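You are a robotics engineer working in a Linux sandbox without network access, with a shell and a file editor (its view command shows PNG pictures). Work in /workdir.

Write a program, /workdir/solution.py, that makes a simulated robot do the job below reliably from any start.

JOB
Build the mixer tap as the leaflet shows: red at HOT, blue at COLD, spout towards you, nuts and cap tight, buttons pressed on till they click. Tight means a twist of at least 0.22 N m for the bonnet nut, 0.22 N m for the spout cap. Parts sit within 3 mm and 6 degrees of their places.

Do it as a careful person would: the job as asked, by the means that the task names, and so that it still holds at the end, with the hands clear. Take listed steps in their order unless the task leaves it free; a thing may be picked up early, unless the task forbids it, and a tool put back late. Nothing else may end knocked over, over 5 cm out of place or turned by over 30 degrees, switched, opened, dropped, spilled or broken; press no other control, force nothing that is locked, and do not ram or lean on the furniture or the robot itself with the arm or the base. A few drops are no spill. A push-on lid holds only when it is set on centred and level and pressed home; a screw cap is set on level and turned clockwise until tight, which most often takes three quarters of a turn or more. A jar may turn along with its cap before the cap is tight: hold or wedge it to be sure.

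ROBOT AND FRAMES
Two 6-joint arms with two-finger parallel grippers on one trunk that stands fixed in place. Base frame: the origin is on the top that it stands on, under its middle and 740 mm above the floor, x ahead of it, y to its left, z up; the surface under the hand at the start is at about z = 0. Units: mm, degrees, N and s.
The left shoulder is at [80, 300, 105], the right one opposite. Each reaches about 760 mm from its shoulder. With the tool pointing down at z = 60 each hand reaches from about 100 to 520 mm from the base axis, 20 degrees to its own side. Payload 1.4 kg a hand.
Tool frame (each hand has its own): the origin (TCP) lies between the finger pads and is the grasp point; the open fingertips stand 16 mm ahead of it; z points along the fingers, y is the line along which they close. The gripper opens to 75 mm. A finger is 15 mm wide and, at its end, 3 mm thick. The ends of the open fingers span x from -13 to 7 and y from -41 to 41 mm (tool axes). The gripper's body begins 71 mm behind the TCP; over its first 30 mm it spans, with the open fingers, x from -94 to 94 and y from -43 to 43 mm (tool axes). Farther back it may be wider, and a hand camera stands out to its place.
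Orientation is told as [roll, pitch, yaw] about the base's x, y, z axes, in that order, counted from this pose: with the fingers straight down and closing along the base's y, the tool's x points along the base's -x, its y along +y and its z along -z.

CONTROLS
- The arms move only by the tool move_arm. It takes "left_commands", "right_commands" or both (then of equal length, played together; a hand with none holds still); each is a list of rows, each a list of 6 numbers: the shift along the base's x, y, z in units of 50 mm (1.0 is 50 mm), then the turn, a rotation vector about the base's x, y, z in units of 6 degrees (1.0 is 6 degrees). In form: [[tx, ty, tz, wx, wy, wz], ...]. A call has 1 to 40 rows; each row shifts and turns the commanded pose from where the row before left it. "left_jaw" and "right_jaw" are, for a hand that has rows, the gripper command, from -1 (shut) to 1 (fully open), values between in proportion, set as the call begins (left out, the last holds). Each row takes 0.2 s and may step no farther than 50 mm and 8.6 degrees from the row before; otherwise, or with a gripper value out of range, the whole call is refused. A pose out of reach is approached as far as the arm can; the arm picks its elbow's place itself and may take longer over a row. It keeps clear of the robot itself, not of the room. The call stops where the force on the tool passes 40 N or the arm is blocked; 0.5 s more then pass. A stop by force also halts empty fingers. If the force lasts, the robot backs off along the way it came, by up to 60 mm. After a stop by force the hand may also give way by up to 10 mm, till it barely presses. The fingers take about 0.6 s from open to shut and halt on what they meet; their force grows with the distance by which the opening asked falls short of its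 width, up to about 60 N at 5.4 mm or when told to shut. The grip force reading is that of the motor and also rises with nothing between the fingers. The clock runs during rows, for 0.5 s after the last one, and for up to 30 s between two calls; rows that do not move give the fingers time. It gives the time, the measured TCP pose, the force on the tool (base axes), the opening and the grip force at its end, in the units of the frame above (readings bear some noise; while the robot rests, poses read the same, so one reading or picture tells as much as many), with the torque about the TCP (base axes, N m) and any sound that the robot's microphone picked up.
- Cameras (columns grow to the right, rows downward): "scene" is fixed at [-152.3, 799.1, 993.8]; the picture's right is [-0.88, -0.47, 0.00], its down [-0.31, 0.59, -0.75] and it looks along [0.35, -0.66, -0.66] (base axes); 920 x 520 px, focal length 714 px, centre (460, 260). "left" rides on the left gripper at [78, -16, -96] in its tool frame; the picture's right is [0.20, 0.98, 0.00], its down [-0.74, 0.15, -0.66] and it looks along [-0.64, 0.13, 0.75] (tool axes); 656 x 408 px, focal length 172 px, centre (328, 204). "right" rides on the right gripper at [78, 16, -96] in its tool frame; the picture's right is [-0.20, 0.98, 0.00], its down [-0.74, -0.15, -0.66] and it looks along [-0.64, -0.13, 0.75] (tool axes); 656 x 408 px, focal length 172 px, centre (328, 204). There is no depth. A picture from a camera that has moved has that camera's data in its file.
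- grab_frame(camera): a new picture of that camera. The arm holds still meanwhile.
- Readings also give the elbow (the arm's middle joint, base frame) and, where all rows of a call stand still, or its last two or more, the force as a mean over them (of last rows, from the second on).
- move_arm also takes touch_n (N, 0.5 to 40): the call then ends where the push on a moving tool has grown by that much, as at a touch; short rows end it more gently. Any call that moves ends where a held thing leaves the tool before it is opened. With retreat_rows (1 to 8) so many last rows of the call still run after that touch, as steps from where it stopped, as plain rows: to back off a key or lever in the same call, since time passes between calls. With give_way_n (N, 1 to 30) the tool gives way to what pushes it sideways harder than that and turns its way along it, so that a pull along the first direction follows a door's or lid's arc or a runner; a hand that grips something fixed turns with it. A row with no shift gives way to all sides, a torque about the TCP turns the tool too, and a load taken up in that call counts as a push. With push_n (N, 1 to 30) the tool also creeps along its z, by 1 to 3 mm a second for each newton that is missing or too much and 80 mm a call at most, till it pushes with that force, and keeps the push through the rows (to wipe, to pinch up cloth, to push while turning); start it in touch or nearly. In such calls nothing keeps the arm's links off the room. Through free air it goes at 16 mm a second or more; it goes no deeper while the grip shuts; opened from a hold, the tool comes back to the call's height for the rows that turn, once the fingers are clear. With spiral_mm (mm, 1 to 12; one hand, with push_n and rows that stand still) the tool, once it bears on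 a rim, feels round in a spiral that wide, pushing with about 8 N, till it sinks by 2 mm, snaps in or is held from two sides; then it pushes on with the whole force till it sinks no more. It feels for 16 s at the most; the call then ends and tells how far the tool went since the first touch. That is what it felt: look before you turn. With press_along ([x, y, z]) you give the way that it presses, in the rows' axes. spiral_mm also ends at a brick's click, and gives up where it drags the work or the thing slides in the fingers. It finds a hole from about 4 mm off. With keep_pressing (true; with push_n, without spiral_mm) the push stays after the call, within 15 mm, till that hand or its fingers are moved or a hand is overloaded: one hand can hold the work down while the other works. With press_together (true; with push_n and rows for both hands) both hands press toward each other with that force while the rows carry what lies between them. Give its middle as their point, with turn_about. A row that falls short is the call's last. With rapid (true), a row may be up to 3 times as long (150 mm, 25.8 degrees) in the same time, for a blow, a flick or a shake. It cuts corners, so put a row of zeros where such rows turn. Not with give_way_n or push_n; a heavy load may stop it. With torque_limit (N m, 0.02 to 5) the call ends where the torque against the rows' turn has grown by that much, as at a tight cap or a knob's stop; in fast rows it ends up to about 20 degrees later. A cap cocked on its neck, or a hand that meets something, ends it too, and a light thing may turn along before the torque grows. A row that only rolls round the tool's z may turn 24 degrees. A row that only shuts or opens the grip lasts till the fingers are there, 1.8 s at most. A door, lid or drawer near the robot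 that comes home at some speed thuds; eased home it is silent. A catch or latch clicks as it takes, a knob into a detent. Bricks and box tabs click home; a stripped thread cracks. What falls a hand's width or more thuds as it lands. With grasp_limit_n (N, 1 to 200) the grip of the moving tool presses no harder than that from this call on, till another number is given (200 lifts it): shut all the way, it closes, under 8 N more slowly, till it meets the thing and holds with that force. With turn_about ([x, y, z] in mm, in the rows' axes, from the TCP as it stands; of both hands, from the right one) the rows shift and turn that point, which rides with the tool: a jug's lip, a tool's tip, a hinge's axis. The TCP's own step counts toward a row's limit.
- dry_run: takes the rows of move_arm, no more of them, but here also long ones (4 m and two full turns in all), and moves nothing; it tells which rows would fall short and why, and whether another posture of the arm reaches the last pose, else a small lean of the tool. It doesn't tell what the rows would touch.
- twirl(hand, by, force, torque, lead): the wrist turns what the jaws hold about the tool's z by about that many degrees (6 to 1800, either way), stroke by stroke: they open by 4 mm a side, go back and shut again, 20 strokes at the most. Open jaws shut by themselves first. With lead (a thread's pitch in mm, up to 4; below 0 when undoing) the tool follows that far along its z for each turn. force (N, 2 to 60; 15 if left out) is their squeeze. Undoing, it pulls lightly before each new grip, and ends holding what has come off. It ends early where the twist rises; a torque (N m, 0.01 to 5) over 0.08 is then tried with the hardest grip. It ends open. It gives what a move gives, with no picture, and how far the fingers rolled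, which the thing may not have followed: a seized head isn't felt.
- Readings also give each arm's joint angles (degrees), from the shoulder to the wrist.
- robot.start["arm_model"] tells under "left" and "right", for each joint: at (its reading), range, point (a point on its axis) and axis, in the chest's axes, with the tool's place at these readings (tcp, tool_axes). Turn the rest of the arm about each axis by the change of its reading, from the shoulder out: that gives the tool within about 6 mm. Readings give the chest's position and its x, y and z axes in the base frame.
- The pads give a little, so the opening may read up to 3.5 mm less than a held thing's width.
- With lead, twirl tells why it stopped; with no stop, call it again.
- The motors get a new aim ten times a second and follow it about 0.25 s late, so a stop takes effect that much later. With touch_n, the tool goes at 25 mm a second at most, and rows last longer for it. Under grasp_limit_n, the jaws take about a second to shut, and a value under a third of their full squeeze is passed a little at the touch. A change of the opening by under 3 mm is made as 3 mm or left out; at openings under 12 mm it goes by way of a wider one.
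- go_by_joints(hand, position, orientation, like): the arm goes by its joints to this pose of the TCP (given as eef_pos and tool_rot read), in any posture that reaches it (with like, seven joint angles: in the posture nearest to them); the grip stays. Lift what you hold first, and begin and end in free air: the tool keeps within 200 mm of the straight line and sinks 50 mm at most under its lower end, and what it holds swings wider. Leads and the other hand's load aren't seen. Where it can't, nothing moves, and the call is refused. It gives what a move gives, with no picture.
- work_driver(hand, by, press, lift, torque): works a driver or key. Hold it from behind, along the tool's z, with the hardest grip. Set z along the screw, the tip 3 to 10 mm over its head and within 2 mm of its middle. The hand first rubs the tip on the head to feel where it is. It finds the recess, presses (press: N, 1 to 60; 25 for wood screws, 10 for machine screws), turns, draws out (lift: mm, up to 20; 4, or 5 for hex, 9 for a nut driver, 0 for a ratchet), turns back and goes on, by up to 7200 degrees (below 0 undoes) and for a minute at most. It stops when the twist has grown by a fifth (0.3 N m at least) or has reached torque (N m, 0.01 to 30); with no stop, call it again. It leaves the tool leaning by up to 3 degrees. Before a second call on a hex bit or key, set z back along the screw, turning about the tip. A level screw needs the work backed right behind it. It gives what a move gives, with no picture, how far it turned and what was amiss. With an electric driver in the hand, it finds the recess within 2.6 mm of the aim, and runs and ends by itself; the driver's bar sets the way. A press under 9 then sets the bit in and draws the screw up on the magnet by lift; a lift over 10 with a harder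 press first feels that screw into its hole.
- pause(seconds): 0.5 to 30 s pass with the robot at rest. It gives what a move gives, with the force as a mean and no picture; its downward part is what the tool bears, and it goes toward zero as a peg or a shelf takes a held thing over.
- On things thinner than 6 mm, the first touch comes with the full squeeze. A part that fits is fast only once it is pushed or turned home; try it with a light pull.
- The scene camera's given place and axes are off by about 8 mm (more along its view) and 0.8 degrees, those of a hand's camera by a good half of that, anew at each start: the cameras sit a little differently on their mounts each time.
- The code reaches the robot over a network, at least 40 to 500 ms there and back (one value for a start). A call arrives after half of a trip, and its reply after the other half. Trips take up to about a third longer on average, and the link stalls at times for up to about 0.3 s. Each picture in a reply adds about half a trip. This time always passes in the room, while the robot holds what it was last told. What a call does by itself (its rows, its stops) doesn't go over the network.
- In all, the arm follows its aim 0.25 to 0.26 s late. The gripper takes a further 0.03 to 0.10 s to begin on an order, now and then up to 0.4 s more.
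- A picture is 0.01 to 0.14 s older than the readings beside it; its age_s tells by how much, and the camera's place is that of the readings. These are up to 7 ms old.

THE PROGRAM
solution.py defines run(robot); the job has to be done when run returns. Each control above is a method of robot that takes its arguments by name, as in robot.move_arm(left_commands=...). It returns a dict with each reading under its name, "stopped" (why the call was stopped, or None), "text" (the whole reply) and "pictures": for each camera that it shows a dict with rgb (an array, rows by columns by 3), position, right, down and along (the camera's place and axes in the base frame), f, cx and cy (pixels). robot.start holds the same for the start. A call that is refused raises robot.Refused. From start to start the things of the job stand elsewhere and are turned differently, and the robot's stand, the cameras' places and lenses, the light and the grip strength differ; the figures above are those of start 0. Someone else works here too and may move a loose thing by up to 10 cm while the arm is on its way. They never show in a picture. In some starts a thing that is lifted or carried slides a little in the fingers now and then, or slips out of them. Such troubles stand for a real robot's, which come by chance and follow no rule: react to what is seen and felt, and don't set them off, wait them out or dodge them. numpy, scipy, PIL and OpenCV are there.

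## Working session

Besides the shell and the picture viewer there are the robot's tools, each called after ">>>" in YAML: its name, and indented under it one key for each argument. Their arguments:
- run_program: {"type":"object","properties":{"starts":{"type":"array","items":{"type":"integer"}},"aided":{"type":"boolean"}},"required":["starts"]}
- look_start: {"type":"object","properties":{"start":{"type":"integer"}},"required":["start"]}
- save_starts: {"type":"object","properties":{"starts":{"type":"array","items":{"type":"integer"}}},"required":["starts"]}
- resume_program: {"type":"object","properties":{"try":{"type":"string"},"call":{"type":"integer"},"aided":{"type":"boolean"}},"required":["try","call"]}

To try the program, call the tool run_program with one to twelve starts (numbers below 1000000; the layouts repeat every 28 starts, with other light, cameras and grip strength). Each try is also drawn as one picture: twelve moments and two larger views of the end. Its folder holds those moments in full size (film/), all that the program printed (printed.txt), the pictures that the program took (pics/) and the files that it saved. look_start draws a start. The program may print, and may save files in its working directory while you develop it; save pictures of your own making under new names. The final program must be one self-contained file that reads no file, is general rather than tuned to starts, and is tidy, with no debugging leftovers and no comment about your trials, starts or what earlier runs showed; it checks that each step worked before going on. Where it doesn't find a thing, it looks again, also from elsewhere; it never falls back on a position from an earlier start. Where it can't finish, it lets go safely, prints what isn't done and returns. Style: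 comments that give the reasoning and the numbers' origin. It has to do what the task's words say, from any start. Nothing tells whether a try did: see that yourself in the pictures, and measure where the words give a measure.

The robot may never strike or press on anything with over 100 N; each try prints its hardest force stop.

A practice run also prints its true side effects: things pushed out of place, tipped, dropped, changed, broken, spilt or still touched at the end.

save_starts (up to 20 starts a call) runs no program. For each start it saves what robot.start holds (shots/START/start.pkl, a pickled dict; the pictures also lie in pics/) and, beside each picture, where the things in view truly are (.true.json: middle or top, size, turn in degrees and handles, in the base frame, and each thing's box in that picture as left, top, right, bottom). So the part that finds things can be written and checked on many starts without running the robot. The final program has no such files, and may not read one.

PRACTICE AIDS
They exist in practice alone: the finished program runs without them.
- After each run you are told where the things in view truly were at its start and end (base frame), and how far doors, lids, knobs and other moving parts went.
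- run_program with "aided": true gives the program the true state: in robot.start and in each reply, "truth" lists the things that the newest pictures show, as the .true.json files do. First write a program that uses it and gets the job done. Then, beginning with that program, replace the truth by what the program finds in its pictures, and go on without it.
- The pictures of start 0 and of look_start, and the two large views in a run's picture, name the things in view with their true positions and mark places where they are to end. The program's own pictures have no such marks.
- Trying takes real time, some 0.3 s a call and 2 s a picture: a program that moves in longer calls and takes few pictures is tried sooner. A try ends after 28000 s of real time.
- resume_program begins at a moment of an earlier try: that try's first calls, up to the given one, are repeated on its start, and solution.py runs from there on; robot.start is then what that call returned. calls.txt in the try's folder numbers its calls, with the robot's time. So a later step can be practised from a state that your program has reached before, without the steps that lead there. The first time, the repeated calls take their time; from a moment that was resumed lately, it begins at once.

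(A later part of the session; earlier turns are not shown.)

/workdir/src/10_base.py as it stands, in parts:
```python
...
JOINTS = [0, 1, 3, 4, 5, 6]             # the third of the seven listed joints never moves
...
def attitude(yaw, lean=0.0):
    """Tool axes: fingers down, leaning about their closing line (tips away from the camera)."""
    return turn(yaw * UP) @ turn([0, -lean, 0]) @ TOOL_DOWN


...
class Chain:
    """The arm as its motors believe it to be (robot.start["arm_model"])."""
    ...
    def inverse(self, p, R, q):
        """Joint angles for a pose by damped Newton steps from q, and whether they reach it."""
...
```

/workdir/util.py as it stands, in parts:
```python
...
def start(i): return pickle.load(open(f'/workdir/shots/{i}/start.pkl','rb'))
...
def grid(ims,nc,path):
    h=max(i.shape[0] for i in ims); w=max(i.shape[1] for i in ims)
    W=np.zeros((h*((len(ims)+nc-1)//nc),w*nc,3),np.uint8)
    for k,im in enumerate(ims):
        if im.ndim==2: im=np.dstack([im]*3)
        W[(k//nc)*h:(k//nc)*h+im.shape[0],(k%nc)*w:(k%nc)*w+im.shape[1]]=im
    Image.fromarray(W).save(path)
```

```bash
cd /workdir && cat util.py vis0.py off1.py off2.py off5.py
```

```text
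import numpy as np, json, pickle, cv2
from PIL import Image
np.set_printoptions(suppress=True,precision=1,linewidth=200)
def ray(p,u,v):
    d=np.array(p['along'])+np.array(p['right'])*(u-p['cx'])/p['f']+np.array(p['down'])*(v-p['cy'])/p['f']
    return np.array(p['position'],float),d
def onz(p,u,v,z=0):
    o,d=ray(p,u,v); return o+d*(z-o[2])/d[2]
def proj(p,X):
    X=np.asarray(X,float)-np.array(p['position'])
    z=X@np.array(p['along'])
    return np.stack([p['cx']+p['f']*(X@np.array(p['right']))/z,p['cy']+p['f']*(X@np.array(p['down']))/z],-1)
def ortho(p,x0,x1,y0,y1,z=0,s=1.0):
    xs=np.arange(x1,x0,-1/s); ys=np.arange(y1,y0,-1/s)
    X,Y=np.meshgrid(xs,ys,indexing='ij')
    uv=proj(p,np.stack([X,Y,np.full_like(X,z)],-1)).astype(np.float32)
    return cv2.remap(np.ascontiguousarray(p['rgb']),uv[...,0],uv[...,1],cv2.INTER_CUBIC)
def start(i): return pickle.load(open(f'/workdir/shots/{i}/start.pkl','rb'))
def loadpic(path):
    p=json.load(open(path[:-4]+'.json')); p['rgb']=np.array(Image.open(path).convert('RGB')); return p
def grid(ims,nc,path):
    h=max(i.shape[0] for i in ims); w=max(i.shape[1] for i in ims)
    W=np.zeros((h*((len(ims)+nc-1)//nc),w*nc,3),np.uint8)
    for k,im in enumerate(ims):
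        if im.ndim==2: im=np.dstack([im]*3)
        W[(k//nc)*h:(k//nc)*h+im.shape[0],(k%nc)*w:(k%nc)*w+im.shape[1]]=im
    Image.fromarray(W).save(path)
import numpy as np, cv2
from scipy.spatial.transform import Rotation as Rot
def rz(d):
    c,s=np.cos(np.radians(d)),np.sin(np.radians(d)); return np.array([[c,-s,0],[s,c,0],[0,0,1.]])
class Shape:
    def __init__(s): s.P=np.zeros((0,3)); s.T=np.zeros((0,3)); s.walls=[]; s.cyl=[]; s.box=[]
    def add(s,P,T): s.P=np.vstack([s.P,P]); s.T=np.vstack([s.T,T]); return s
    def rim(s,r,z,n,x=0,y=0,a0=0,a1=360):
        a=np.radians(a0+(a1-a0)*(np.arange(n)+.5)/n)
        return s.add(np.c_[x+r*np.cos(a),y+r*np.sin(a),np.full(n,z)],np.c_[-np.sin(a),np.cos(a),0*a])
    def line(s,a,b,n):
        a,b=np.array(a,float),np.array(b,float); k=((np.arange(n)+1)/(n+1))[:,None]
        return s.add(a+(b-a)*k,np.tile((b-a)/np.linalg.norm(b-a),(n,1)))
    def wall(s,r,z0,z1,n,x=0,y=0,r1=None):
        r1=r if r1 is None else r1
        if n: s.walls.append((x,y,r,r1,z0,z1,n))
        s.cyl.append((x,y,min(r,r1),z0,z1)); return s
    def edges(s,eye):
        P,T=[s.P],[s.T]
        for x,y,r0,r1,z0,z1,n in s.walls:
            k=(np.arange(n)+1)/(n+1); r=r0+(r1-r0)*k; z=z0+(z1-z0)*k
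            re=r0+(r1-r0)*(eye[2]-z0)/(z1-z0)
            b=np.arctan2(eye[1]-y,eye[0]-x); h=np.arccos(np.clip(re/np.hypot(eye[0]-x,eye[1]-y),-1,1))
            for a in (b-h,b+h):
                P.append(np.c_[x+r*np.cos(a),y+r*np.sin(a),z]); t=np.array([(r1-r0)*np.cos(a),(r1-r0)*np.sin(a),z1-z0])
                T.append(np.tile(t/np.linalg.norm(t),(n,1)))
        return np.vstack(P),np.vstack(T)
    def hides(s,P,eye,e=0.4):
        d=eye-P; d=np.where(np.abs(d)<1e-6,1e-6,d); hid=np.zeros(len(P),bool)
        for x,y,r,z0,z1 in s.cyl:
            ta,tb=(z0-P[:,2])/d[:,2],(z1-e-P[:,2])/d[:,2]
            lo,hi=np.maximum(np.minimum(ta,tb),0),np.minimum(np.maximum(ta,tb),1)
            o=P[:,:2]-(x,y); t=np.clip(-(o*d[:,:2]).sum(1)/(d[:,:2]**2).sum(1),lo,hi)
            hid|=(hi>lo)&(np.linalg.norm(o+t[:,None]*d[:,:2],axis=1)<r-e)
        for a,b in s.box:
            ta,tb=(np.array(a)+e-P)/d,(np.array(b)-e-P)/d
            hid|=np.maximum(np.minimum(ta,tb).max(1),0)<np.minimum(np.maximum(ta,tb).min(1),1)
        return hid
class View:
    def __init__(s,pic):
        s.rgb=pic['rgb']; s.f=pic['f']; s.c=np.array([pic['cx'],pic['cy']])-0.5
        u,_,v=np.linalg.svd(np.array([pic['right'],pic['down'],pic['along']]).T); s.R=u@v; s.t=np.array(pic['position'],float)
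        s.R0,s.t0=s.R.copy(),s.t.copy()
        im=cv2.GaussianBlur(s.rgb.astype(np.float32),(0,0),0.7)
        L=im.mean(2); s.img=np.dstack([L,1.5*(im[...,0]-im[...,1]),1.5*(im[...,1]-im[...,2])]).astype(np.float32)
        s.free=np.ones(L.shape,np.uint8)
    def pr(s,X,R=None,t=None):
        Y=(X-(s.t if t is None else t))@(s.R if R is None else R); return Y[...,:2]/np.maximum(Y[...,2:],1)*s.f+s.c
    def normals(s,P,T):
        uv=s.pr(P); d=s.pr(P+0.2*T)-uv; d/=np.linalg.norm(d,axis=1)[:,None]+1e-9
        return uv,np.c_[d[:,1],-d[:,0]]
    def inside(s,uv,m=3):
        h,w=s.free.shape; ok=(uv[:,0]>m)&(uv[:,0]<w-1-m)&(uv[:,1]>m)&(uv[:,1]<h-1-m)
        i=np.clip(np.round(uv).astype(int),0,[w-1,h-1]); return ok&(s.free[i[:,1],i[:,0]]>0)
    def search(s,uv,n,rng):
        k=np.arange(-rng-1.5,rng+1.6,0.5,dtype=np.float32)
        g=(uv[:,None]+k[None,:,None]*n[:,None]).astype(np.float32)
        p=cv2.remap(s.img,g[...,0],g[...,1],cv2.INTER_LINEAR,borderMode=cv2.BORDER_REPLICATE)
        G=np.linalg.norm(p[:,2:]-p[:,:-2],axis=2); k=k[1:-1]
        G=(G[:,:-2]+2*G[:,1:-1]+G[:,2:])/4; k=k[1:-1]
        pk=(G[:,1:-1]>=G[:,:-2])&(G[:,1:-1]>G[:,2:])
        sc=pk*np.minimum(G[:,1:-1],15)*np.exp(-0.5*(k[1:-1]/(0.6*rng))**2)
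        j=sc.argmax(1)+1; i=np.arange(len(uv)); a,b,c=G[i,j-1],G[i,j],G[i,j+1]
        off=k[j]+0.5*np.clip(0.5*(a-c)/np.minimum(a-2*b+c,-1e-6),-.5,.5)
        return off,np.where(sc.max(1)>0,b,0)
def draw(v,P,ok=None,sc=2,flip=True):
    im=cv2.resize(v.rgb,None,fx=sc,fy=sc,interpolation=cv2.INTER_CUBIC); im=(255*(im/255)**0.75).astype(np.uint8)
    for i,(u,w) in enumerate((v.pr(P)+.5)*sc-.5):
        if abs(u)<1e4 and abs(w)<1e4: cv2.circle(im,(int(round(u*8)),int(round(w*8))),6,(0,255,0) if ok is None or ok[i] else (255,0,255),-1,cv2.LINE_AA,3)
    return np.ascontiguousarray(im[::-1,::-1]) if flip else im
from util import *; from kin import *; from vis0 import *
from scipy.optimize import least_squares
G=dict(ring_ro=20.5,ring_ri=14.3,seat_ro=9.3,seat_ri=4.,nut_ro=19.5,nut_ri=6.,bell_rb=26.,bell_rt=22.,bell_ri=7.,but_r=10.,but_rt=8.,knob_ri=5.)
def part(n,G):
    S=Shape()
    if n=='bearing ring': S.rim(G['ring_ro'],8,24).rim(G['ring_ri'],8,20).rim(G['ring_ro'],0,24).wall(G['ring_ro'],0,8,0)
    elif n=='valve seat': S.rim(G['seat_ro'],9.5,12).rim(G['seat_ri'],10,8).rim(G['seat_ro'],0,12).wall(G['seat_ro'],0,10,0)
    elif n=='bonnet nut': S.rim(G['nut_ro'],14,24).rim(G['nut_ri'],14,10).wall(G['nut_ro'],0,14,0)
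    elif n=='bell cover': S.rim(G['bell_rt'],33,24).rim(G['bell_ri'],33,10).wall(G['bell_rb'],0,30,0)
    elif n=='hot button': S.rim(G['but_r'],9,14).wall(G['but_r'],0,9,0)
    elif n=='tap knob': S.rim(21,24,16).rim(G['knob_ri'],24,8).wall(21,0,24,0)
    else: return None
    return S
def gmask(v):
    m=np.ones(v.free.shape,np.uint8); 
    for poly in ([[378,168],[395,180],[500,285],[470,408],[395,408]],[[275,188],[285,200],[290,408],[200,408],[165,325]]): cv2.fillPoly(m,[np.array(poly)],0)
    m[285:,165:500]=0
    v.free=cv2.erode(m,np.ones((13,13)))
def samples(v,objs):
    P=[];T=[];V=[]
    for S,p,yaw in objs:
        R=rz(yaw); a,b=S.edges((v.t-p)@R); P.append(a@R.T+p); T.append(b@R.T)
    P,T=np.vstack(P),np.vstack(T); hid=np.zeros(len(P),bool)
    for S,p,yaw in objs:
        R=rz(yaw); hid|=S.hides((P-p)@R,(v.t-p)@R)
    return P,T,~hid&(((P-v.t)@v.R[:,2])>20)
def coarse(v,P,T,ok,rng=7,step=0.6):
    uv,n=v.normals(P,T); ok=ok&v.inside(uv); P=P[ok]; n=n[ok]
    im=cv2.GaussianBlur(v.img,(0,0),1.2); gx=cv2.Sobel(im,-1,1,0)/8; gy=cv2.Sobel(im,-1,0,1)/8
    xx=(gx*gx).sum(2); yy=(gy*gy).sum(2); xy=(gx*gy).sum(2); m=xx+yy+16
    A=((xx-yy)/m*v.free).astype(np.float32); B=(2*xy/m*v.free).astype(np.float32)
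    g=np.arange(-rng,rng+.01,step); W=np.stack(np.meshgrid(g,g,g),-1).reshape(-1,3)
    Rs=Rot.from_rotvec(W,degrees=True).as_matrix()@v.R
    Y=np.einsum('nj,kji->kni',(P-v.t).astype(np.float32),Rs.astype(np.float32)); u=(Y[...,:2]/Y[...,2:]*v.f+v.c).astype(np.float32)
    sc=cv2.remap(A,u[...,0],u[...,1],cv2.INTER_LINEAR)@(n[:,0]**2-n[:,1]**2)+cv2.remap(B,u[...,0],u[...,1],cv2.INTER_LINEAR)@(2*n[:,0]*n[:,1])
    k=sc.argmax(); v.R=Rs[k]; return W[k],sc[k]/len(P)
def camfit(v,objs,rngs=(6,5,4,3,2,2)):
    for rng in rngs:
        P,T,ok=samples(v,objs); uv,n=v.normals(P,T); ok&=v.inside(uv); P,uv,n=P[ok],uv[ok],n[ok]
        off,g=v.search(uv,n,rng); w0=np.clip((g-2)/5,0,1); tgt=uv+off[:,None]*n
        def res(x): return ((v.pr(P,Rot.from_rotvec(x[3:]/200).as_matrix()@v.R,v.t+x[:3])-tgt)*n).sum(1)
        r0=res(np.zeros(6)); J=np.stack([(res(np.eye(6)[i]*.01)-r0)/.01 for i in range(6)],1); x=np.zeros(6)
        for it in range(6):
            r=r0+J@x; w=w0/(1+(r/(0.25*rng))**2)
            x=-np.linalg.solve((J.T*w)@J+0.02*np.eye(6),(J.T*w)@r0)
        v.R=Rot.from_rotvec(x[3:]/200).as_matrix()@v.R; v.t=v.t+x[:3]
    good=(np.abs(r)<0.8)&(w0>0.3)
    return P,good,np.sqrt(np.mean(r[good]**2))
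def objs_of(l,G=G):
    return [(part(t['name'],G),np.array(t['centre'][:2]+[0.]),0) for t in l['truth'] if part(t['name'],G)]

def omaps(v,sig):
    im=cv2.GaussianBlur(v.img,(0,0),0.8); gx=cv2.Sobel(im,-1,1,0)/8; gy=cv2.Sobel(im,-1,0,1)/8
    xx=(gx*gx).sum(2); yy=(gy*gy).sum(2); xy=(gx*gy).sum(2); m=xx+yy+25
    return cv2.GaussianBlur(np.dstack([(xx-yy)/m*v.free,2*xy/m*v.free]).astype(np.float32),(0,0),sig)
def coarse6(v,objs,st=7,sr=2.5,W=22):
    M=omaps(v,1.0); maps=[]; cs=[]
    g=np.arange(-W,W+1,dtype=np.float32); D=np.stack(np.meshgrid(g,g),-1).reshape(-1,1,2)
    for o in objs:
        P,T,ok=samples(v,[o]); uv,n=v.normals(P,T); ok&=v.inside(uv,-10)
        if ok.sum()<8: continue
        u=(D+uv[ok]).astype(np.float32); n=n[ok]
        m=cv2.remap(M,u[...,0],u[...,1],cv2.INTER_LINEAR)
        sc=(m[...,0]@(n[:,0]**2-n[:,1]**2)+m[...,1]@(2*n[:,0]*n[:,1]))/ok.sum()
        maps.append(np.maximum(sc,0).reshape(2*W+1,-1).astype(np.float32)**2*np.sqrt(ok.sum())); cs.append(P[ok].mean(0))
    cs=np.array(cs); u0=v.pr(cs); rng=np.random.default_rng(0)
    tcp=v.t+v.R[:,2]*120
    def pose(x):
        Q=Rot.from_rotvec(x[...,3:],degrees=True).as_matrix(); return Q@v.R,Q@(v.t-tcp)+tcp+x[...,:3]
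    sig=np.array([st]*3+[sr]*3); X=rng.normal(size=(20000,6))*sig
    for k,sh in [(7,.3),(5,.15),(3,.08),(1,.04),(1,0)]:
        R,t=pose(X); Y=np.einsum('knj,kji->kni',cs[None]-t[:,None],R); d=(Y[...,:2]/Y[...,2:]*v.f+v.c-u0+W).astype(np.float32)
        sc=sum(cv2.remap(cv2.dilate(m,np.ones((k,k))),d[:,i:i+1,0],d[:,i:i+1,1],cv2.INTER_LINEAR)[:,0] for i,m in enumerate(maps))-0.01*((X/sig)**2).sum(1)
        top=X[np.argsort(-sc)[:100]]; X=np.repeat(top,60,0)+rng.normal(size=(6000,6))*sig*sh
    v.R,v.t=pose(top[0]); return top[0],sc.max()
if __name__=='__main__':
  for run in ['005_start0','005_start2']:
    L=pickle.load(open(f'runs/{run}/log.pkl','rb')); out=[]
    for l in L[:34]:
        v=View(l['pic']); gmask(v); O=objs_of(l)
        W,sc=coarse6(v,O); P,good,rms=camfit(v,O,(4,3,2,2))
        if run[-1]=='0':print(l['tag'],round(sc,2),v.t-v.t0,Rot.from_matrix(v.R@v.R0.T).as_rotvec(degrees=True),len(P),round(good.mean(),2),round(rms,2))
        out.append((v.R,v.t,good.mean()))
    pickle.dump(out,open(f'cam{run[-1]}.pkl','wb'))
from off1 import *
import sys
G.update(bz=26.,sy=101.6,sro=14.5,sri=10.5,sz=68.,mro=12.5,mri=8.,mz=104.,lx0=-39.,lx1=-27.,ly0=72.,ly1=131.,scx=31.,scy=139.,scr=3.8,bx=42.,by=146.,bx2=42.,cy=0.,cf=1.)
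def body(G):
    S=Shape(); z=G['bz']
    for y in (G['sy'],-G['sy']):
        S.rim(G['sro'],G['sz'],20,0,y).rim(G['sri'],G['sz'],16,0,y).wall(G['sro'],z,G['sz'],5,0,y)
    S.rim(G['mro'],G['mz'],20).rim(G['mri'],G['mz'],16).wall(G['mro'],z,G['mz'],8)
    for s in (1,-1):
        a,b,c,d=G['lx0'],G['lx1'],s*G['ly0'],s*G['ly1']
        S.line((a,c,z),(a,d,z),8).line((b,c,z),(b,d,z),12).line((a,c,z),(b,c,z),4).line((a,d,z),(b,d,z),4)
        for x in (1,-1): S.rim(G['scr'],z,8,x*G['scx'],s*G['scy'])
        S.line((-G['bx'],s*G['by'],z),(G['bx2'],s*G['by'],z),10)
    S.line((G['bx2'],-G['by'],z),(G['bx2'],G['by'],z),24).line((-G['bx'],-G['by'],0),(-G['bx'],G['by'],0),24)
    S.box.append(((-G['bx'],-G['by'],0),(G['bx2'],G['by'],z)))
    return S
def ba(items,G,free,objf,iters,fixcam=False,prior=None):
    # items: list of (view, l); objf(l,G)->objs
    N=len(items); nf=len(free)
    for rng in iters:
        H=np.zeros((6*N+nf,)*2); b=np.zeros(6*N+nf); tot=[]
        for i,(v,l) in enumerate(items):
            P,T,ok=samples(v,objf(l,G)); uv,n=v.normals(P,T); ok&=v.inside(uv); P,uv,n=P[ok],uv[ok],n[ok]
            if len(P)<3: continue
            off,g=v.search(uv,n,rng); w=np.clip((g-2)/5,0,1)/(1+(off/(0.3*rng))**2)
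            J=[((v.pr(P,Rot.from_rotvec(e[3:]/200).as_matrix()@v.R,v.t+e[:3])-uv)*n).sum(1)/.01 for e in np.eye(6)*.01]
            for k in free:
                G2=dict(G); G2[k]+=.01
                PP=np.vstack([S.edges((v.t-p)@rz(y))[0]@rz(y).T+p for S,p,y in objf(l,G2)])[ok]
                J.append(((v.pr(PP)-uv)*n).sum(1)/.01)
            J=np.array(J).T; idx=np.r_[6*i:6*i+6,6*N:6*N+nf]
            H[np.ix_(idx,idx)]+=(J.T*w)@J; b[idx]+=(J.T*w)@off; tot+=list(np.abs(off[g>4]))
        H+=np.diag(np.r_[np.full(6*N,1e6 if fixcam else .02),np.full(nf,.3)]); x=np.linalg.solve(H,b)
        for i,(v,l) in enumerate(items):
            v.R=Rot.from_rotvec(x[6*i+3:6*i+6]/200).as_matrix()@v.R; v.t=v.t+x[6*i:6*i+3]
        for j,k in enumerate(free): G[k]+=x[6*N+j]
    print('median',np.median(tot),{k:round(float(G[k]),2) for k in free})
if __name__=='__main__':
    items=[]
    for r in '02':
        L=pickle.load(open(f'runs/005_start{r}/log.pkl','rb')); C=pickle.load(open(f'cam{r}.pkl','rb'))
        for l,c in zip(L[2:34],C[2:]):
            v=View(l['pic']); gmask(v); v.R,v.t=c[:2]; l['run']=r; l['g']=c[2]; items.append((v,l))
    G.update(X0=324.,Y0=-189.,A0=0.,X2=320.,Y2=-190.,A2=0.)
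    def objf(l,G): r=l['run']; return objs_of(l,G)+[(body(G),np.array([G['X'+r],G['Y'+r],0]),G['A'+r])]
    # find the body in start 2
    v,l=items[32+26]; best=(0,)
    M=omaps(v,1.0)
    for X in range(290,360,2):
      for Y in range(-230,-150,2):
        for A in (-4,-2,0,2,4):
            P,T,ok=samples(v,[(body(G),np.array([X,Y,0.]),A)]) if 0 else (None,)*3
            if X==290 and Y==-230 and A==-4: S=body(G); P0,T0=S.P,S.T
            uv,n=v.normals(P0@rz(A).T+[X,Y,0],T0@rz(A).T); u=uv.astype(np.float32)[None]
            m=cv2.remap(M,u[...,0],u[...,1],1)[0]; best=max(best,(float((m[:,0]*(n[:,0]**2-n[:,1]**2)+2*m[:,1]*n[:,0]*n[:,1]).sum()),X,Y,A))
    print(best); G.update(X2=float(best[1]),Y2=float(best[2]),A2=float(best[3]))
    good=[it for it in items if it[1]['g']>0.7]; print(len(good))
    bf=[k for k in G if k not in('cy','cf') and '_' not in k]
    ba(good[::2],G,bf,objf,(5,4,4,3,3,3),fixcam=True)
    for v,l in items:
        if l['g']<=0.7: v.R,v.t=v.R0,v.t0; coarse6(v,objf(l,G)); camfit(v,objf(l,G),(5,4,3))
    ba(items,G,bf+[k for k in G if '_' in k],objf,(3,3,2,2,2))
    pickle.dump((G,[(v.R,v.t,l['run'],l['r'],l['pic']|{'rgb':None}) for v,l in items]),open('ba.pkl','wb'))
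    ims=[]
    for v,l in items:
        P,good,rms=camfit(v,objf(l,G),(2,)); ims.append(draw(v,P,good)); print(round(good.mean(),2),end=' ')
    grid([ims[3][300:],ims[32+26][300:]],1,'v/a.png')
from off2 import *
def toolview(pic,h):
    v=View(pic); s=1 if h=='right' else -1
    al=np.array([-.6423,-.1332*s,.755]); rt=np.array([-.2031*s,.9792,0]); al/=np.linalg.norm(al); rt-=al*(rt@al); rt/=np.linalg.norm(rt)
    v.R=np.c_[rt,np.cross(al,rt),al]; v.t=np.array([77.8,16.1*s,-96.]); v.R0,v.t0=v.R.copy(),v.t.copy(); return v
F={'af0': -7.93, 'af1': -48.83, 'bf0': -13.11, 'bf1': -41.14, 'ox0': 7.77, 'oy0': 1.64, 'ox1': 7.36, 'oy1': 7.0, 'oz1': -13.08, 'ox2': 5.82, 'oy2': 23.46, 'ax3': 5.54, 'ay3': 23.32, 'bx3': 6.88, 'by3': 25.01, 'bz3': -60.15, 'az3': -67.03, 'tx': 6.1, 'tz': 15.38, 'bn0': 3.0, 'bn1': 4.0,'oz2':-49.}
_=dict(af0=-5.,af1=-49.,bf0=-5.,bf1=-30.,ox0=2.,oy0=3.,ox1=1.,oy1=9.,oz1=-9.,ox2=2.,oy2=25.,ax3=2.,ay3=25.,bx3=2.,by3=26.,bz3=-63.,az3=-70.,tx=2.,tz=15.,bn0=3.,bn1=4.)
def fing(F,w,h):
    S=Shape(); m=1 if h=='right' else -1
    for s,k in ((-1,'a'),(1,'b')):
        p=lambda x,y,z:(x,m*s*(w/2+y),z)
        if w>25: S.line(p(F[k+'f0'],0,8),p(F[k+'f1'],0,-40),14)
        S.line(p(F['ox0'],F['oy0'],15),p(F['ox1'],F['oy1'],F['oz1']),10).line(p(F['ox1'],F['oy1'],F['oz1']),p(F['ox2'],F['oy2'],F['oz2']),14)
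        S.line(p(F['ox2'],F['oy2'],F['oz2']),p(F[k+'x3'],F[k+'y3'],F[k+'z3']),6)
        S.line(p(F['tx'],0.3,F['tz']),p(F['tx'],2.3,F['tz']),3)
        if k=='b' and w>25: S.line(p(F['bx3'],3,F['bz3']),p(F['bx3'],F['by3'],F['bz3']),0)
    return S
if __name__=='__main__':
    groups=[]
    for i in range(28):
        s=start(i)
        for h in ('right','left'):
            g=[(toolview(s['pictures'][h],h),75.,h)]
            if i in (0,2):
                L=pickle.load(open(f'runs/005_start{i}/log.pkl','rb'))
                g+=[(toolview(l['pic'],h),l['r'][h+'_gripper_width'],h) for k,l in enumerate(L) if l['cam']==h and (l['tag']=='jaw' or k%8==0)]
            groups.append(g)
    free=list(F); free.remove('bn0'); free.remove('bn1'); N=len(groups); X=np.zeros((N,6))
    def setx(g,x):
        for v,w,h in g: v.R=Rot.from_rotvec(x[3:]/200).as_matrix()@v.R0; v.t=v.t0+x[:3]
    def init():
      rs=np.random.default_rng(0)
      for i,g in enumerate(groups):
        v,w,h=g[0]; M=omaps(v,1.0); S=fing(F,w,h); setx(g,np.zeros(6)); uv,n=v.normals(S.P,S.T)
        C=rs.normal(size=(30000,3))*4.5
        u=v.pr(S.P[None]-C[:,None]).astype(np.float32); m=cv2.remap(M,u[...,0],u[...,1],1)
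        sc=m[...,0]@(n[:,0]**2-n[:,1]**2)+m[...,1]@(2*n[:,0]*n[:,1]); X[i]=np.r_[C[sc.argmax()],0,0,0]; setx(g,X[i])
    init()
    for it,rng in enumerate((4,3,3,2,2,2,-1,4,3,3,2,2,2,2,2,2,2,2)):
        if rng<0: init(); continue
        H=np.zeros((6*N+len(free),)*2); b=np.zeros(len(H)); tot=[]; fr=[]
        for i,g in enumerate(groups):
          for v,w,h in g:
            S=fing(F,w,h); P=S.P; uv,n=v.normals(P,S.T); off,gg=v.search(uv,n,rng); wt=np.clip((gg-2)/5,0,1)/(1+(off/(0.3*rng))**2)*4
            J=[((v.pr(P,Rot.from_rotvec(e[3:]/200).as_matrix()@v.R,v.t+e[:3])-uv)*n).sum(1)/.01 for e in np.eye(6)*.01]
            J+=[((v.pr(fing(F|{k:F[k]+.01},w,h).P)-uv)*n).sum(1)/.01 for k in free]
            J=np.array(J).T; idx=np.r_[6*i:6*i+6,6*N:len(H)]; H[np.ix_(idx,idx)]+=(J.T*wt)@J; b[idx]+=(J.T*wt)@off; tot+=list(np.abs(off[gg>4])); fr.append(np.mean(np.abs(off)<.7))
        pri=np.tile(1/np.array([3.5]*3+[1.2]*3)**2,N); H+=np.diag(np.r_[pri,np.full(len(free),.05)]); b[:6*N]-=pri*X.ravel()
        x=np.linalg.solve(H,b); X+=x[:6*N].reshape(-1,6)
        for g,xx in zip(groups,X): setx(g,xx)
        for j,k in enumerate(free): F[k]+=x[6*N+j]
    print(np.median(tot),np.sort(fr)[:10].round(2),{k:round(float(a),2) for k,a in F.items()})
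    print(X[0::2].mean(0),X[0::2].std(0),X[1::2].mean(0),X[1::2].std(0),X[0],X[4])
    ims=[]
    for v,w,h in [groups[0][0],groups[1][0],groups[0][6],groups[0][7]]:
        S=fing(F,w,h); uv,n=v.normals(S.P,S.T); off,g=v.search(uv,n,2); ims.append(draw(v,S.P,np.abs(off)<.6,2.5,False)[400:870,380:1280])
    grid(ims,2,'v/a.png')
```

View /workdir/start0/pics/000_scene.png

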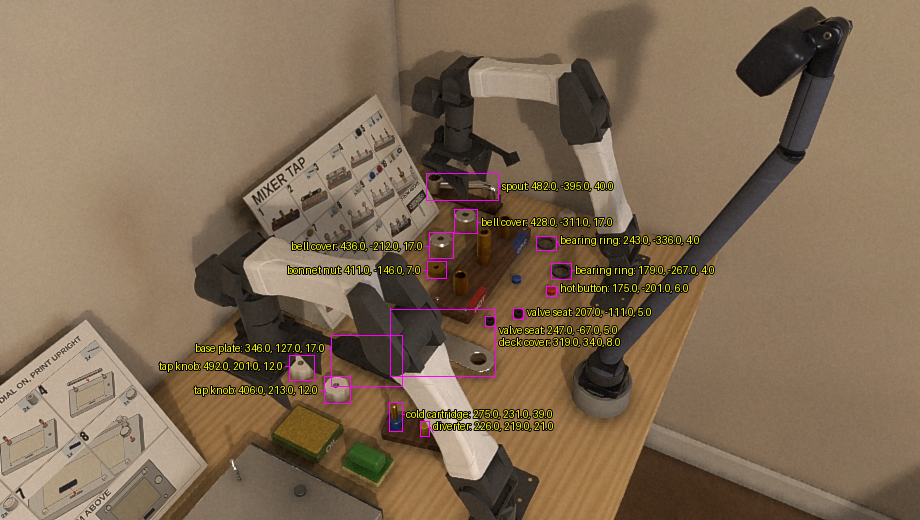

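```bash
cd /workdir && cat off3.py off6.py && python3 -c "
from util import *
s,L=pickle.load(open('runs/007_start1/log.pkl','rb'))
ims=[(255*(l['pic']['rgb'][::-1,::-1]/255)**0.8).astype(np.uint8) for l in L]
grid(ims[:9],3,'v/a.png'); grid(ims[9:],2,'v/b.png')
seen={}
for l in L:
  for t in l['truth']: seen[(t['name'],tuple(t['centre']))]=t
for t in seen.values(): print(t)
"
```

```text
from off1 import *
G,V=pickle.load(open('ba.pkl','rb'))
np.set_printoptions(precision=2)
Rm=np.array([[-0.20,0.98,0],[-0.74,-0.15,-0.66],[-0.64,-0.13,0.75]]).T
for run in '02':
    s0=start(int(run)); K=Kin(s0['arm_model']['right']); pic=s0['pictures']['right']
    Rr=toolR(s0['right_tool_rot']); Rm=Rr.T@np.array([pic['right'],pic['down'],pic['along']]).T; tm=(np.array(pic['position'])-s0['right_eef_pos'])@Rr
    print(Rm.T.round(4).tolist(),tm)
    D=[v for v in V if v[2]==run]
    if run=='0': D=[d for i,d in enumerate(D) if i not in (13,17)]
    rows=[]
    for R,t,_,r,pic in D:
        R0=np.array([pic['right'],pic['down'],pic['along']]).T; t0=np.array(pic['position'])
        q0=np.array(r['right_joint angles'])[[0,1,3,4,5,6]]
        Rr=R0@Rm.T; q=K.ik(t0-Rr@tm,Rr,q0)[0]
        p,Rt,ax,pt=K.fk(q)
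        e=np.r_[t-t0,200*Rot.from_matrix(R@R0.T).as_rotvec()]
        J=np.vstack([np.cross(ax,t0-pt).T,200*ax.T])*np.pi/180
        Mt=np.zeros((6,6)); Mt[:3,:3]=Rr; Mt[3:,3:]=Rr*200*np.pi/180
        com=[(pt[1]+pt[2])/2,(pt[2]+pt[3])/2,pt[4],p-Rr[:,2]*110-Rr[:,0]*40]; ms=[1.3,1.0,.5,.9]; own=[1,2,3,5]
        tau=np.array([sum(m*9.81*np.cross(c-pt[j],[0,0,-1])@ax[j]/1000 for c,m,o in zip(com,ms,own) if o>=j) for j in range(6)])
        B=np.vstack([np.cross(np.eye(3)[:2],t0-pt[0]).T,200*np.eye(3)[:,:2]])*np.pi/180
        Ll=np.vstack([np.array([pt[2]-pt[1],pt[3]-pt[2]]).T/260,np.zeros((3,2))])
        rows.append((e,J,Mt,tau,q,q-q0,B,Ll,pic['age_s'],r))
    print('q-q0',np.std([r[5] for r in rows],0))
    E=np.concatenate([r[0] for r in rows])
    T=dict(off=lambda r:r[1],mount=lambda r:r[2],grav=lambda r:(r[1]*r[3])[:,1:5],base=lambda r:np.eye(6)[:,:3],brot=lambda r:r[6],link=lambda r:r[7],gain=lambda r:r[1]*np.radians(r[4]-K.at),lag=lambda r:(r[1]@r[5])[:,None],sgn=lambda r:r[1]*np.tanh(r[5]*10),tsg=lambda r:(r[1]*np.tanh(r[3]*20))[:,3:5])
    for ns in ['off mount','off mount base','off mount base grav','off mount base brot','off mount base link','off mount base gain','off mount base lag','off mount base sgn','off mount base tsg','off mount base grav brot link gain lag sgn tsg']:
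        ns=ns.split(); A=np.vstack([np.hstack([T[n](r) for n in ns]) for r in rows]); pri=np.full(A.shape[1],.05); pri[6:9]=.02; pri[9:12]=1
        x=np.linalg.solve(A.T@A+np.diag(pri),A.T@E); res=(E-A@x).reshape(-1,6)
        print(run,' '.join(ns[2:]),x,'\n   res',res.std(0),np.median(np.abs(res),0)*1.48)
from off2 import *
G,V=pickle.load(open('ba.pkl','rb'))
items=[]
for r in '02':
    L=pickle.load(open(f'runs/005_start{r}/log.pkl','rb'))
    for l,c in zip(L[2:34],[v for v in V if v[2]==r]):
        v=View(l['pic']); gmask(v); v.R,v.t=c[:2]; l['run']=r; items.append((v,l))
def orth(v,x0,x1,y0,y1,z,s):
    return ortho(dict(rgb=v.rgb,right=v.R[:,0],down=v.R[:,1],along=v.R[:,2],position=v.t,cx=327.5,cy=203.5,f=172),x0,x1,y0,y1,z,s)
if __name__=='__main__':
    ims=[]
    for r in (0,32):
        st=np.array([orth(v,50,700,-560,300,0,1.) for v,l in items[r:r+26]]); ok=np.array([orth(type('A',(),dict(rgb=np.dstack([v.free*255]*3),R=v.R,t=v.t)),50,700,-560,300,0,1.)[...,0]>200 for v,l in items[r:r+26]])
        im=np.nan_to_num(np.nanmedian(np.where(ok[...,None],st,np.nan),0)); im=(255*(im/255)**.7).astype(np.uint8)
        for x in range(100,700,50): cv2.putText(im,'-'+str(x),(0,(700-x)+4),0,0.4,(0,255,0))
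        for y in range(-550,300,50): cv2.putText(im,'|'+str(y),((300-y)-1,645),0,0.4,(0,255,0))
        ims.append(im)
    grid(ims,2,'v/a.png')
{'name': 'base plate', 'centre': [318.0, 114.0, 17.0], 'size': [256.0, 55.0, 5.0], 'yaw': 0.0, 'tilt': 0, 'foot_top_z': [14.0, 19.0]}
{'name': 'deck cover', 'centre': [315.0, 19.0, 8.0], 'size': [260.0, 58.0, 16.0], 'yaw': 8.0, 'tilt': 0, 'foot_top_z': [0.0, 16.0]}
{'name': 'valve seat', 'centre': [172.0, -108.0, 5.0], 'size': [19.0, 19.0, 10.0], 'yaw': -110.0, 'tilt': 0, 'foot_top_z': [0.0, 10.0]}
{'name': 'hot cartridge', 'centre': [211.0, 229.0, 39.0], 'size': [19.0, 19.0, 65.0], 'yaw': -99.0, 'tilt': 0, 'foot_top_z': [6.0, 71.0]}
{'name': 'bell cover', 'centre': [426.0, -231.0, 17.0], 'size': [52.0, 52.0, 33.0], 'yaw': -81.0, 'tilt': 0, 'foot_top_z': [0.0, 33.0]}
{'name': 'tap knob', 'centre': [393.0, 181.0, 12.0], 'size': [44.0, 44.0, 24.0], 'yaw': -92.0, 'tilt': 0, 'foot_top_z': [0.0, 24.0]}
{'name': 'bearing ring', 'centre': [157.0, -196.0, 4.0], 'size': [41.0, 41.0, 8.0], 'yaw': -58.0, 'tilt': 0, 'foot_top_z': [0.0, 8.0]}
{'name': 'valve seat', 'centre': [233.0, -123.0, 5.0], 'size': [19.0, 19.0, 10.0], 'yaw': -88.0, 'tilt': 0, 'foot_top_z': [0.0, 10.0]}
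{'name': 'cold cartridge', 'centre': [309.0, 214.0, 39.0], 'size': [19.0, 19.0, 65.0], 'yaw': -99.0, 'tilt': 0, 'foot_top_z': [6.0, 71.0]}
{'name': 'bell cover', 'centre': [420.0, -318.0, 17.0], 'size': [52.0, 52.0, 33.0], 'yaw': -82.0, 'tilt': 0, 'foot_top_z': [0.0, 33.0]}
{'name': 'tap knob', 'centre': [525.0, 136.0, 12.0], 'size': [44.0, 44.0, 24.0], 'yaw': -109.0, 'tilt': 0, 'foot_top_z': [0.0, 24.0]}
{'name': 'bearing ring', 'centre': [179.0, -360.0, 4.0], 'size': [41.0, 41.0, 8.0], 'yaw': -92.0, 'tilt': 0, 'foot_top_z': [0.0, 8.0]}
{'name': 'spout', 'centre': [423.0, -414.0, 40.0], 'size': [41.0, 185.0, 64.0], 'yaw': -80.0, 'tilt': 0, 'foot_top_z': [8.0, 72.0]}
{'name': 'bonnet nut', 'centre': [447.0, -79.0, 7.0], 'size': [39.0, 39.0, 14.0], 'yaw': -121.0, 'tilt': 0, 'foot_top_z': [0.0, 14.0]}
{'name': 'hot button', 'centre': [238.0, -170.0, 6.0], 'size': [20.0, 20.0, 12.0], 'yaw': -89.0, 'tilt': 0, 'foot_top_z': [0.0, 12.0]}
{'name': 'bonnet nut', 'centre': [414.0, -154.0, 7.0], 'size': [39.0, 39.0, 14.0], 'yaw': -65.0, 'tilt': 0, 'foot_top_z': [0.0, 14.0]}
{'name': 'diverter', 'centre': [260.0, 222.0, 21.0], 'size': [15.0, 15.0, 29.0], 'yaw': -99.0, 'tilt': 0, 'foot_top_z': [6.0, 35.0]}
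{'name': 'cold button', 'centre': [229.0, -217.0, 6.0], 'size': [20.0, 20.0, 12.0], 'yaw': -108.0, 'tilt': 0, 'foot_top_z': [0.0, 12.0]}
```

View /workdir/v/a.png

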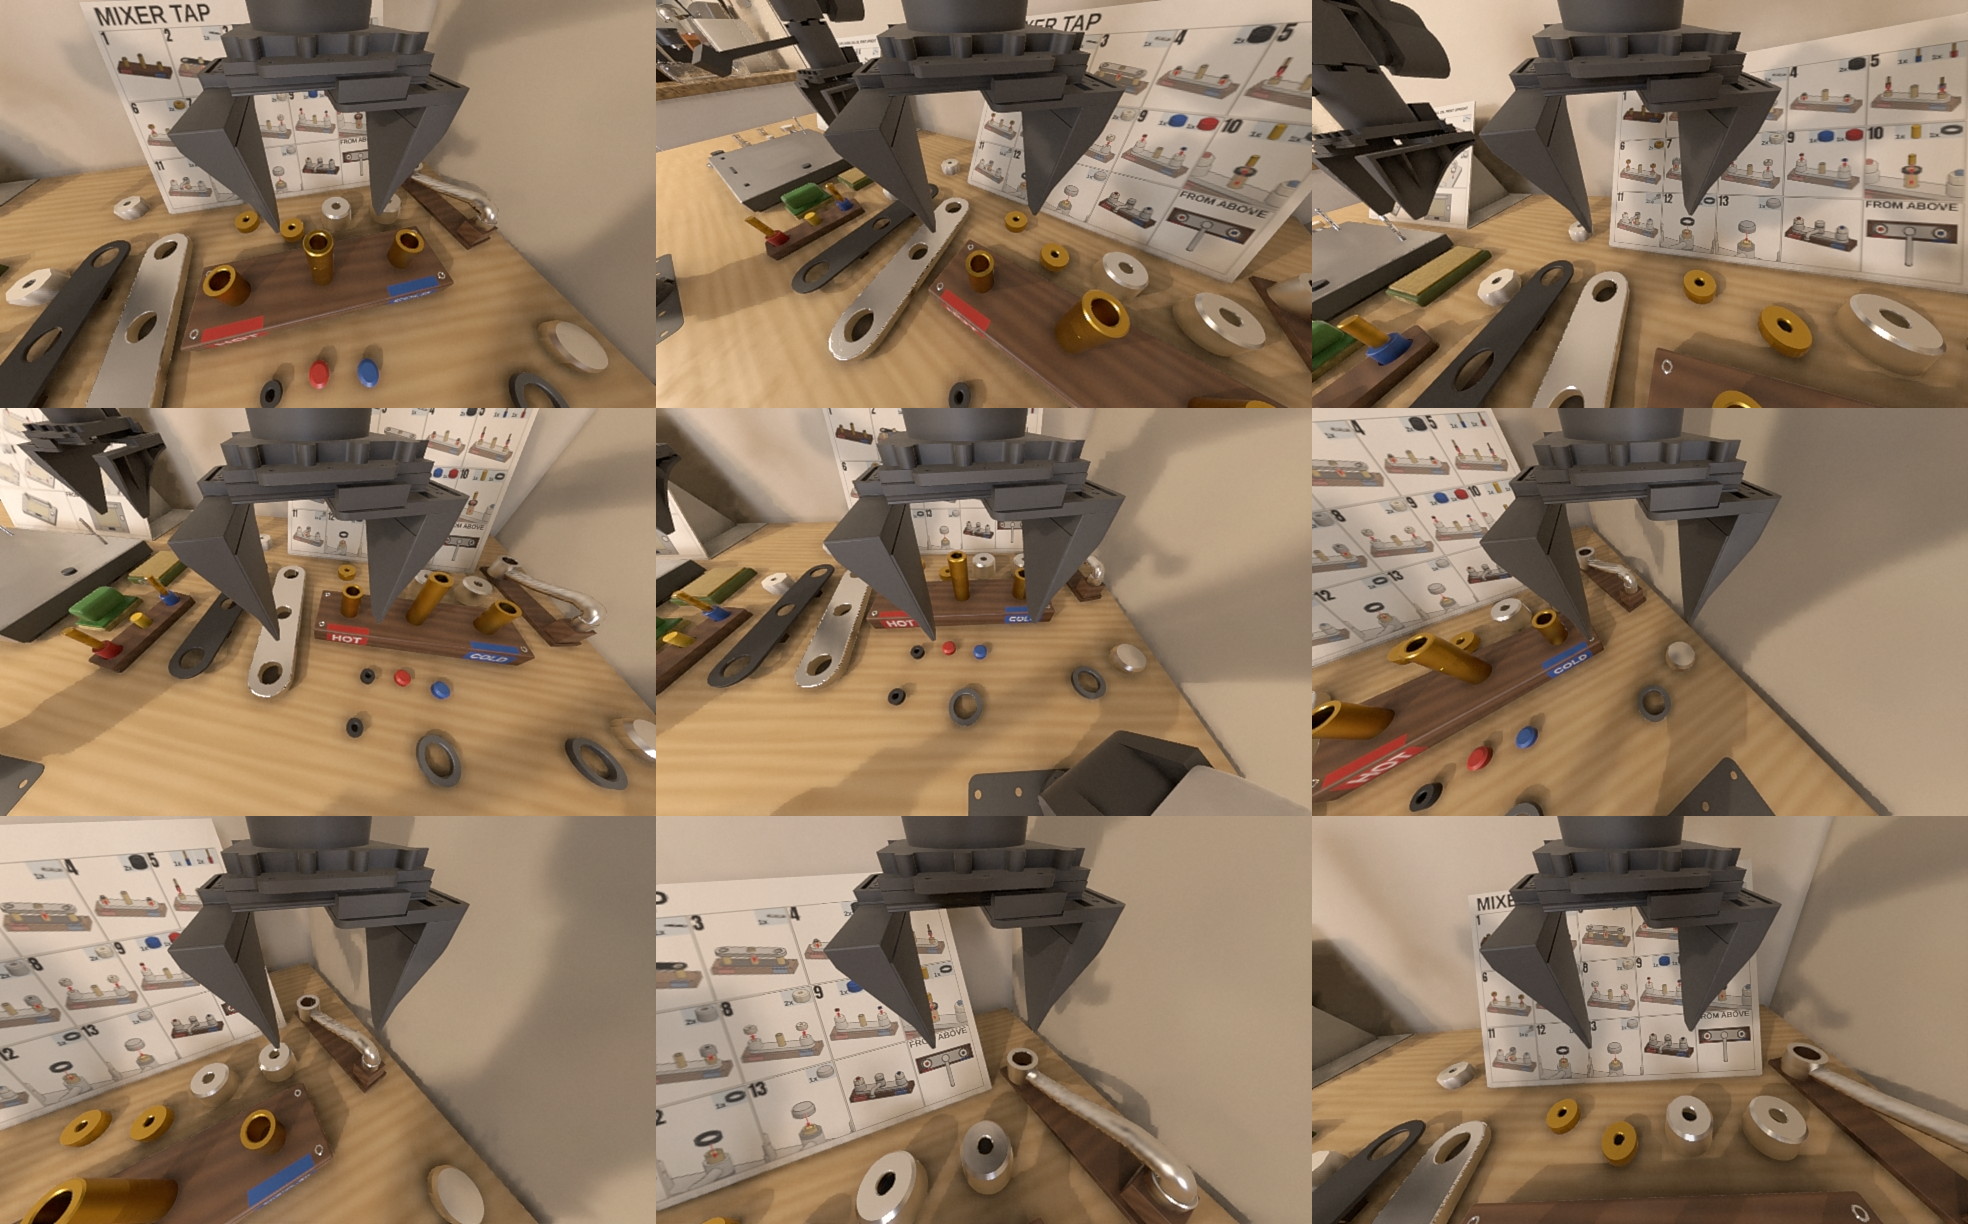

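View /workdir/v/b.png

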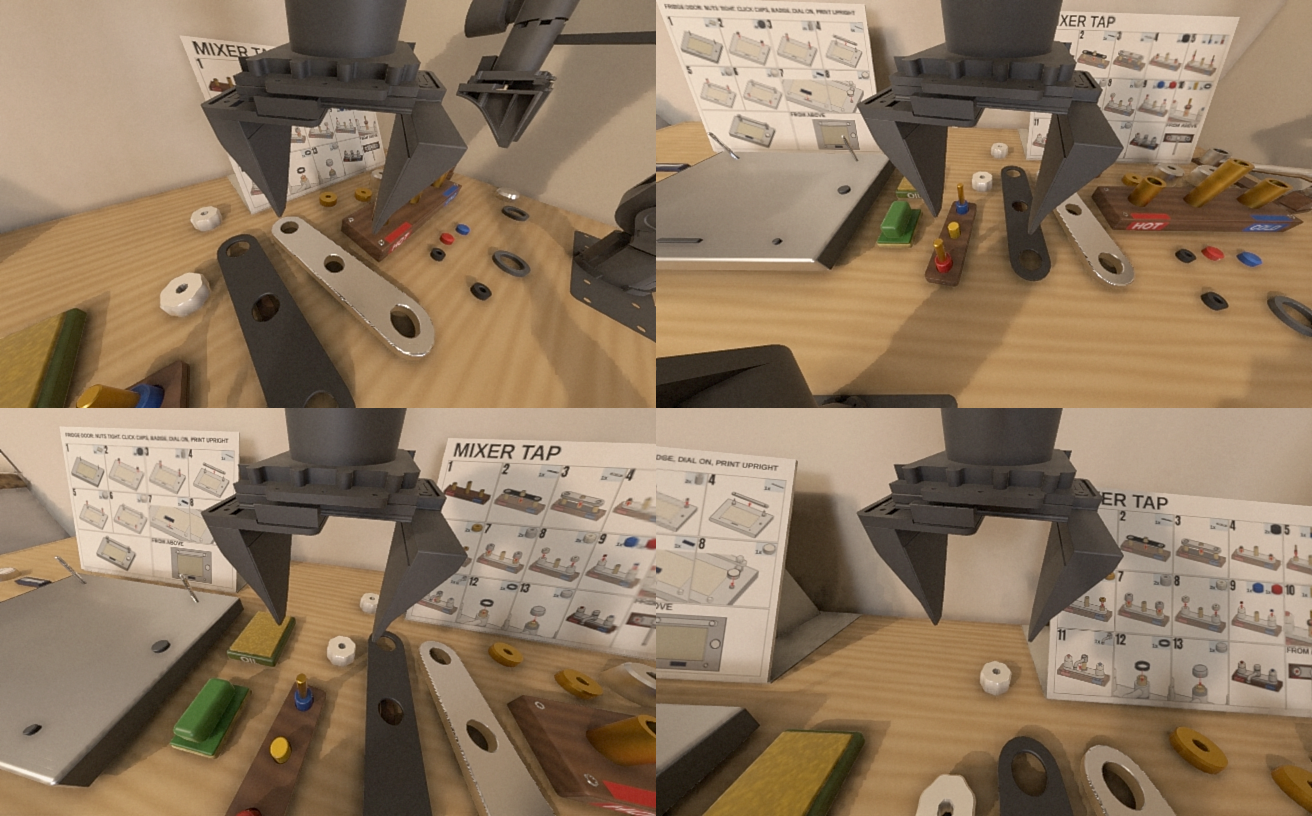

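```bash
cd /workdir && python3 -c "
from util import *
grid([cv2.resize(start(i)['pictures']['scene']['rgb'][60:520,150:700],None,fx=.5,fy=.5,interpolation=cv2.INTER_AREA) for i in range(28)],7,'v/a.png')
" && python3 off3.py | grep -A1 -E "base grav \[|base brot \[" ; cat > t1.py <<'E'
from util import *
exec(open('src/10_base.py').read())
np.set_printoptions(precision=2)
poses=[((330,-200,155),0,5),((330,-90,155),45,8),((400,-20,150),25,25),((220,-60,150),20,0),((190,-220,150),10,0),((210,-370,150),-20,0),((340,-370,150),-15,5),((450,-340,150),-10,20),((430,-190,155),10,20)]
for st in (1,3,7):
    s,L=pickle.load(open(f'runs/007_start{st}/log.pkl','rb')); C=Chain(s['arm_model']['right'],np.array(s['chest position'])); last=None
    for (p,y,le),l in zip(poses,L):
        q=np.array(l['r']['right_joint angles'])[JOINTS]; qc,ok=C.inverse(np.array(p,float),attitude(y,le),q)
        if last is not None: print(st,qc-q,np.round(q-last).astype(int),np.round(q).astype(int))
        last=q
print(C.limits.T, C.points, C.axes, C.home, sep='\n')
E
python3 t1.py
```

```text
0 base grav [  0.39  -0.17  -2.24  -2.53   1.5    1.65  -5.66   3.33   3.78   0.66   0.58  -0.09 -12.54  -0.3   -1.13   0.     0.44  -0.05   1.34] 
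   res [0.71 0.55 0.42 0.95 0.63 0.57] [0.5  0.58 0.41 0.65 0.3  0.54]
0 base brot [ 0.39  0.59  0.01 -2.35  1.2   1.68 -5.65  3.36  3.64  0.67  0.71 -0.09 -9.84 -0.74 -2.9   0.1  -1.18] 
   res [0.75 0.54 0.31 0.5  0.56 0.56] [0.52 0.6  0.28 0.31 0.42 0.53]
--
2 base grav [ 0.97 -0.01 -3.37  1.08  2.48 -2.67 -2.93 -1.54 -0.06 -0.56 -0.59 -0.08  5.58  2.03  1.05 -0.02  0.88 -0.11  2.44] 
   res [0.68 0.85 0.73 1.45 0.66 0.47] [0.6  0.57 0.76 0.92 0.3  0.56]
2 base brot [ 0.93  0.76  1.18  1.18  1.84 -2.65 -2.96 -1.51 -1.24 -0.56 -0.41 -0.09  9.25  0.5  -1.7  -0.18 -1.52] 
   res [0.72 0.84 0.72 0.83 0.5  0.45] [0.55 0.62 0.48 0.44 0.35 0.5 ]
1 [-0.36 -0.03  0.41 -0.13 -0.64 -0.9 ] [ 20  10 -13  -1  -1 -24] [39 18 75 78 90 -6]
1 [ 0.1  -0.17  0.65 -0.68  0.58  0.2 ] [  2   7  -7 -16   6  20] [40 25 68 62 96 14]
1 [-0.03  0.11 -0.78  0.87 -0.41  0.37] [ 11 -14  18  19  -6  17] [52 12 87 82 90 31]
1 [-0.35 -0.32  0.08  0.24 -0.31 -0.65] [-25 -28  26   2   0 -14] [ 27 -16 113  83  90  17]
1 [ 0.09  0.02 -0.05 -0.17 -0.5  -0.32] [-51   3  -2   0   0 -21] [-24 -13 111  83  90  -4]
1 [ 0.14 -0.19  0.7  -0.71 -0.13  0.63] [ 10  22 -23  -5   0   4] [-14   9  88  78  90   0]
1 [-0.02  0.21  0.22 -0.87  0.25  0.62] [  9   9 -10 -13   1   3] [-6 18 78 65 91  3]
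1 [-0.1   0.26 -0.3   0.47  0.41  0.38] [23 -1  1  0  1  3] [17 16 79 65 92  6]
3 [-0.16  0.2  -0.13  0.08 -0.44 -0.79] [ 20  10 -12  -1  -2 -24] [38 18 75 78 90 -6]
3 [ 0.1   0.06 -0.21 -0.46  0.69  0.51] [  2   7  -6 -16   6  20] [40 25 69 62 96 14]
3 [ 0.27 -0.06 -0.61  0.87 -0.1   0.77] [ 11 -13  17  19  -6  17] [51 12 86 82 90 31]
3 [ 0.26 -0.29  0.05  0.43 -0.2  -0.24] [-25 -28  27   2   0 -14] [ 26 -16 113  83  90  17]
3 [ 0.61 -0.56  0.54 -0.47 -0.4  -0.1 ] [-51   4  -3   0   0 -21] [-25 -13 110  83  90  -4]
3 [ 0.35  0.22 -0.51  0.19 -0.13  0.65] [ 10  22 -21  -6   0   4] [-14   9  89  77  90   0]
3 [-0.21 -0.08 -0.11 -0.26  0.27  0.43] [  9   9 -11 -13   1   3] [-6 18 78 64 91  4]
3 [ 0.    0.48 -0.93  0.88  0.43  0.69] [22 -2  1  0  1  2] [17 16 79 64 92  6]
7 [ 0.2   0.63 -0.95  0.26 -0.23 -0.13] [ 20   9 -12  -1  -2 -24] [38 18 76 78 89 -6]
7 [ 0.05  0.1  -0.01 -0.49  0.6   0.46] [  2   7  -7 -16   7  20] [40 25 69 62 96 14]
7 [-0.16 -0.59  0.42  0.27 -0.7   0.35] [ 11 -13  16  20  -5  18] [52 12 85 82 91 31]
7 [-0.24 -0.25  0.19  0.35 -0.6  -0.54] [-25 -29  28   1   0 -14] [ 27 -16 113  83  91  17]
7 [-0.18 -0.05 -0.8   0.45 -0.4  -0.68] [-51   3  -1  -1   0 -21] [-24 -13 112  82  90  -3]
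7 [-0.03  0.73 -1.11  0.17 -0.22  0.47] [ 10  22 -22  -5   0   4] [-14   8  90  77  90   0]
7 [ 0.12  0.53 -0.98 -0.2   0.68  0.66] [  8   9 -11 -13   0   3] [-6 17 79 64 91  3]
7 [0.05 0.1  0.07 0.35 0.54 0.34] [23 -1 -1  0  1  3] [17 17 78 65 92  6]
[[-148.  -88.    2.  -88.    2. -118.]
 [ 173.  118.  175.   88.  178.  118.]]
[[  60.2 -300.    64. ]
 [  80.2 -299.9  104.9]
 [ 191.1 -299.4  344.5]
 [ 441.9 -298.2  371.1]
 [ 482.1 -298.   297.5]
 [ 442.9 -297.9  261.8]]
[[ 0.    0.    1.  ]
 [-0.    1.    0.  ]
 [-0.    1.    0.  ]
 [-0.    1.    0.  ]
 [-1.   -0.   -0.01]
 [ 0.01  0.01 -1.  ]]
[ 0.27 24.84 72.86 81.81 89.53  0.73]
```

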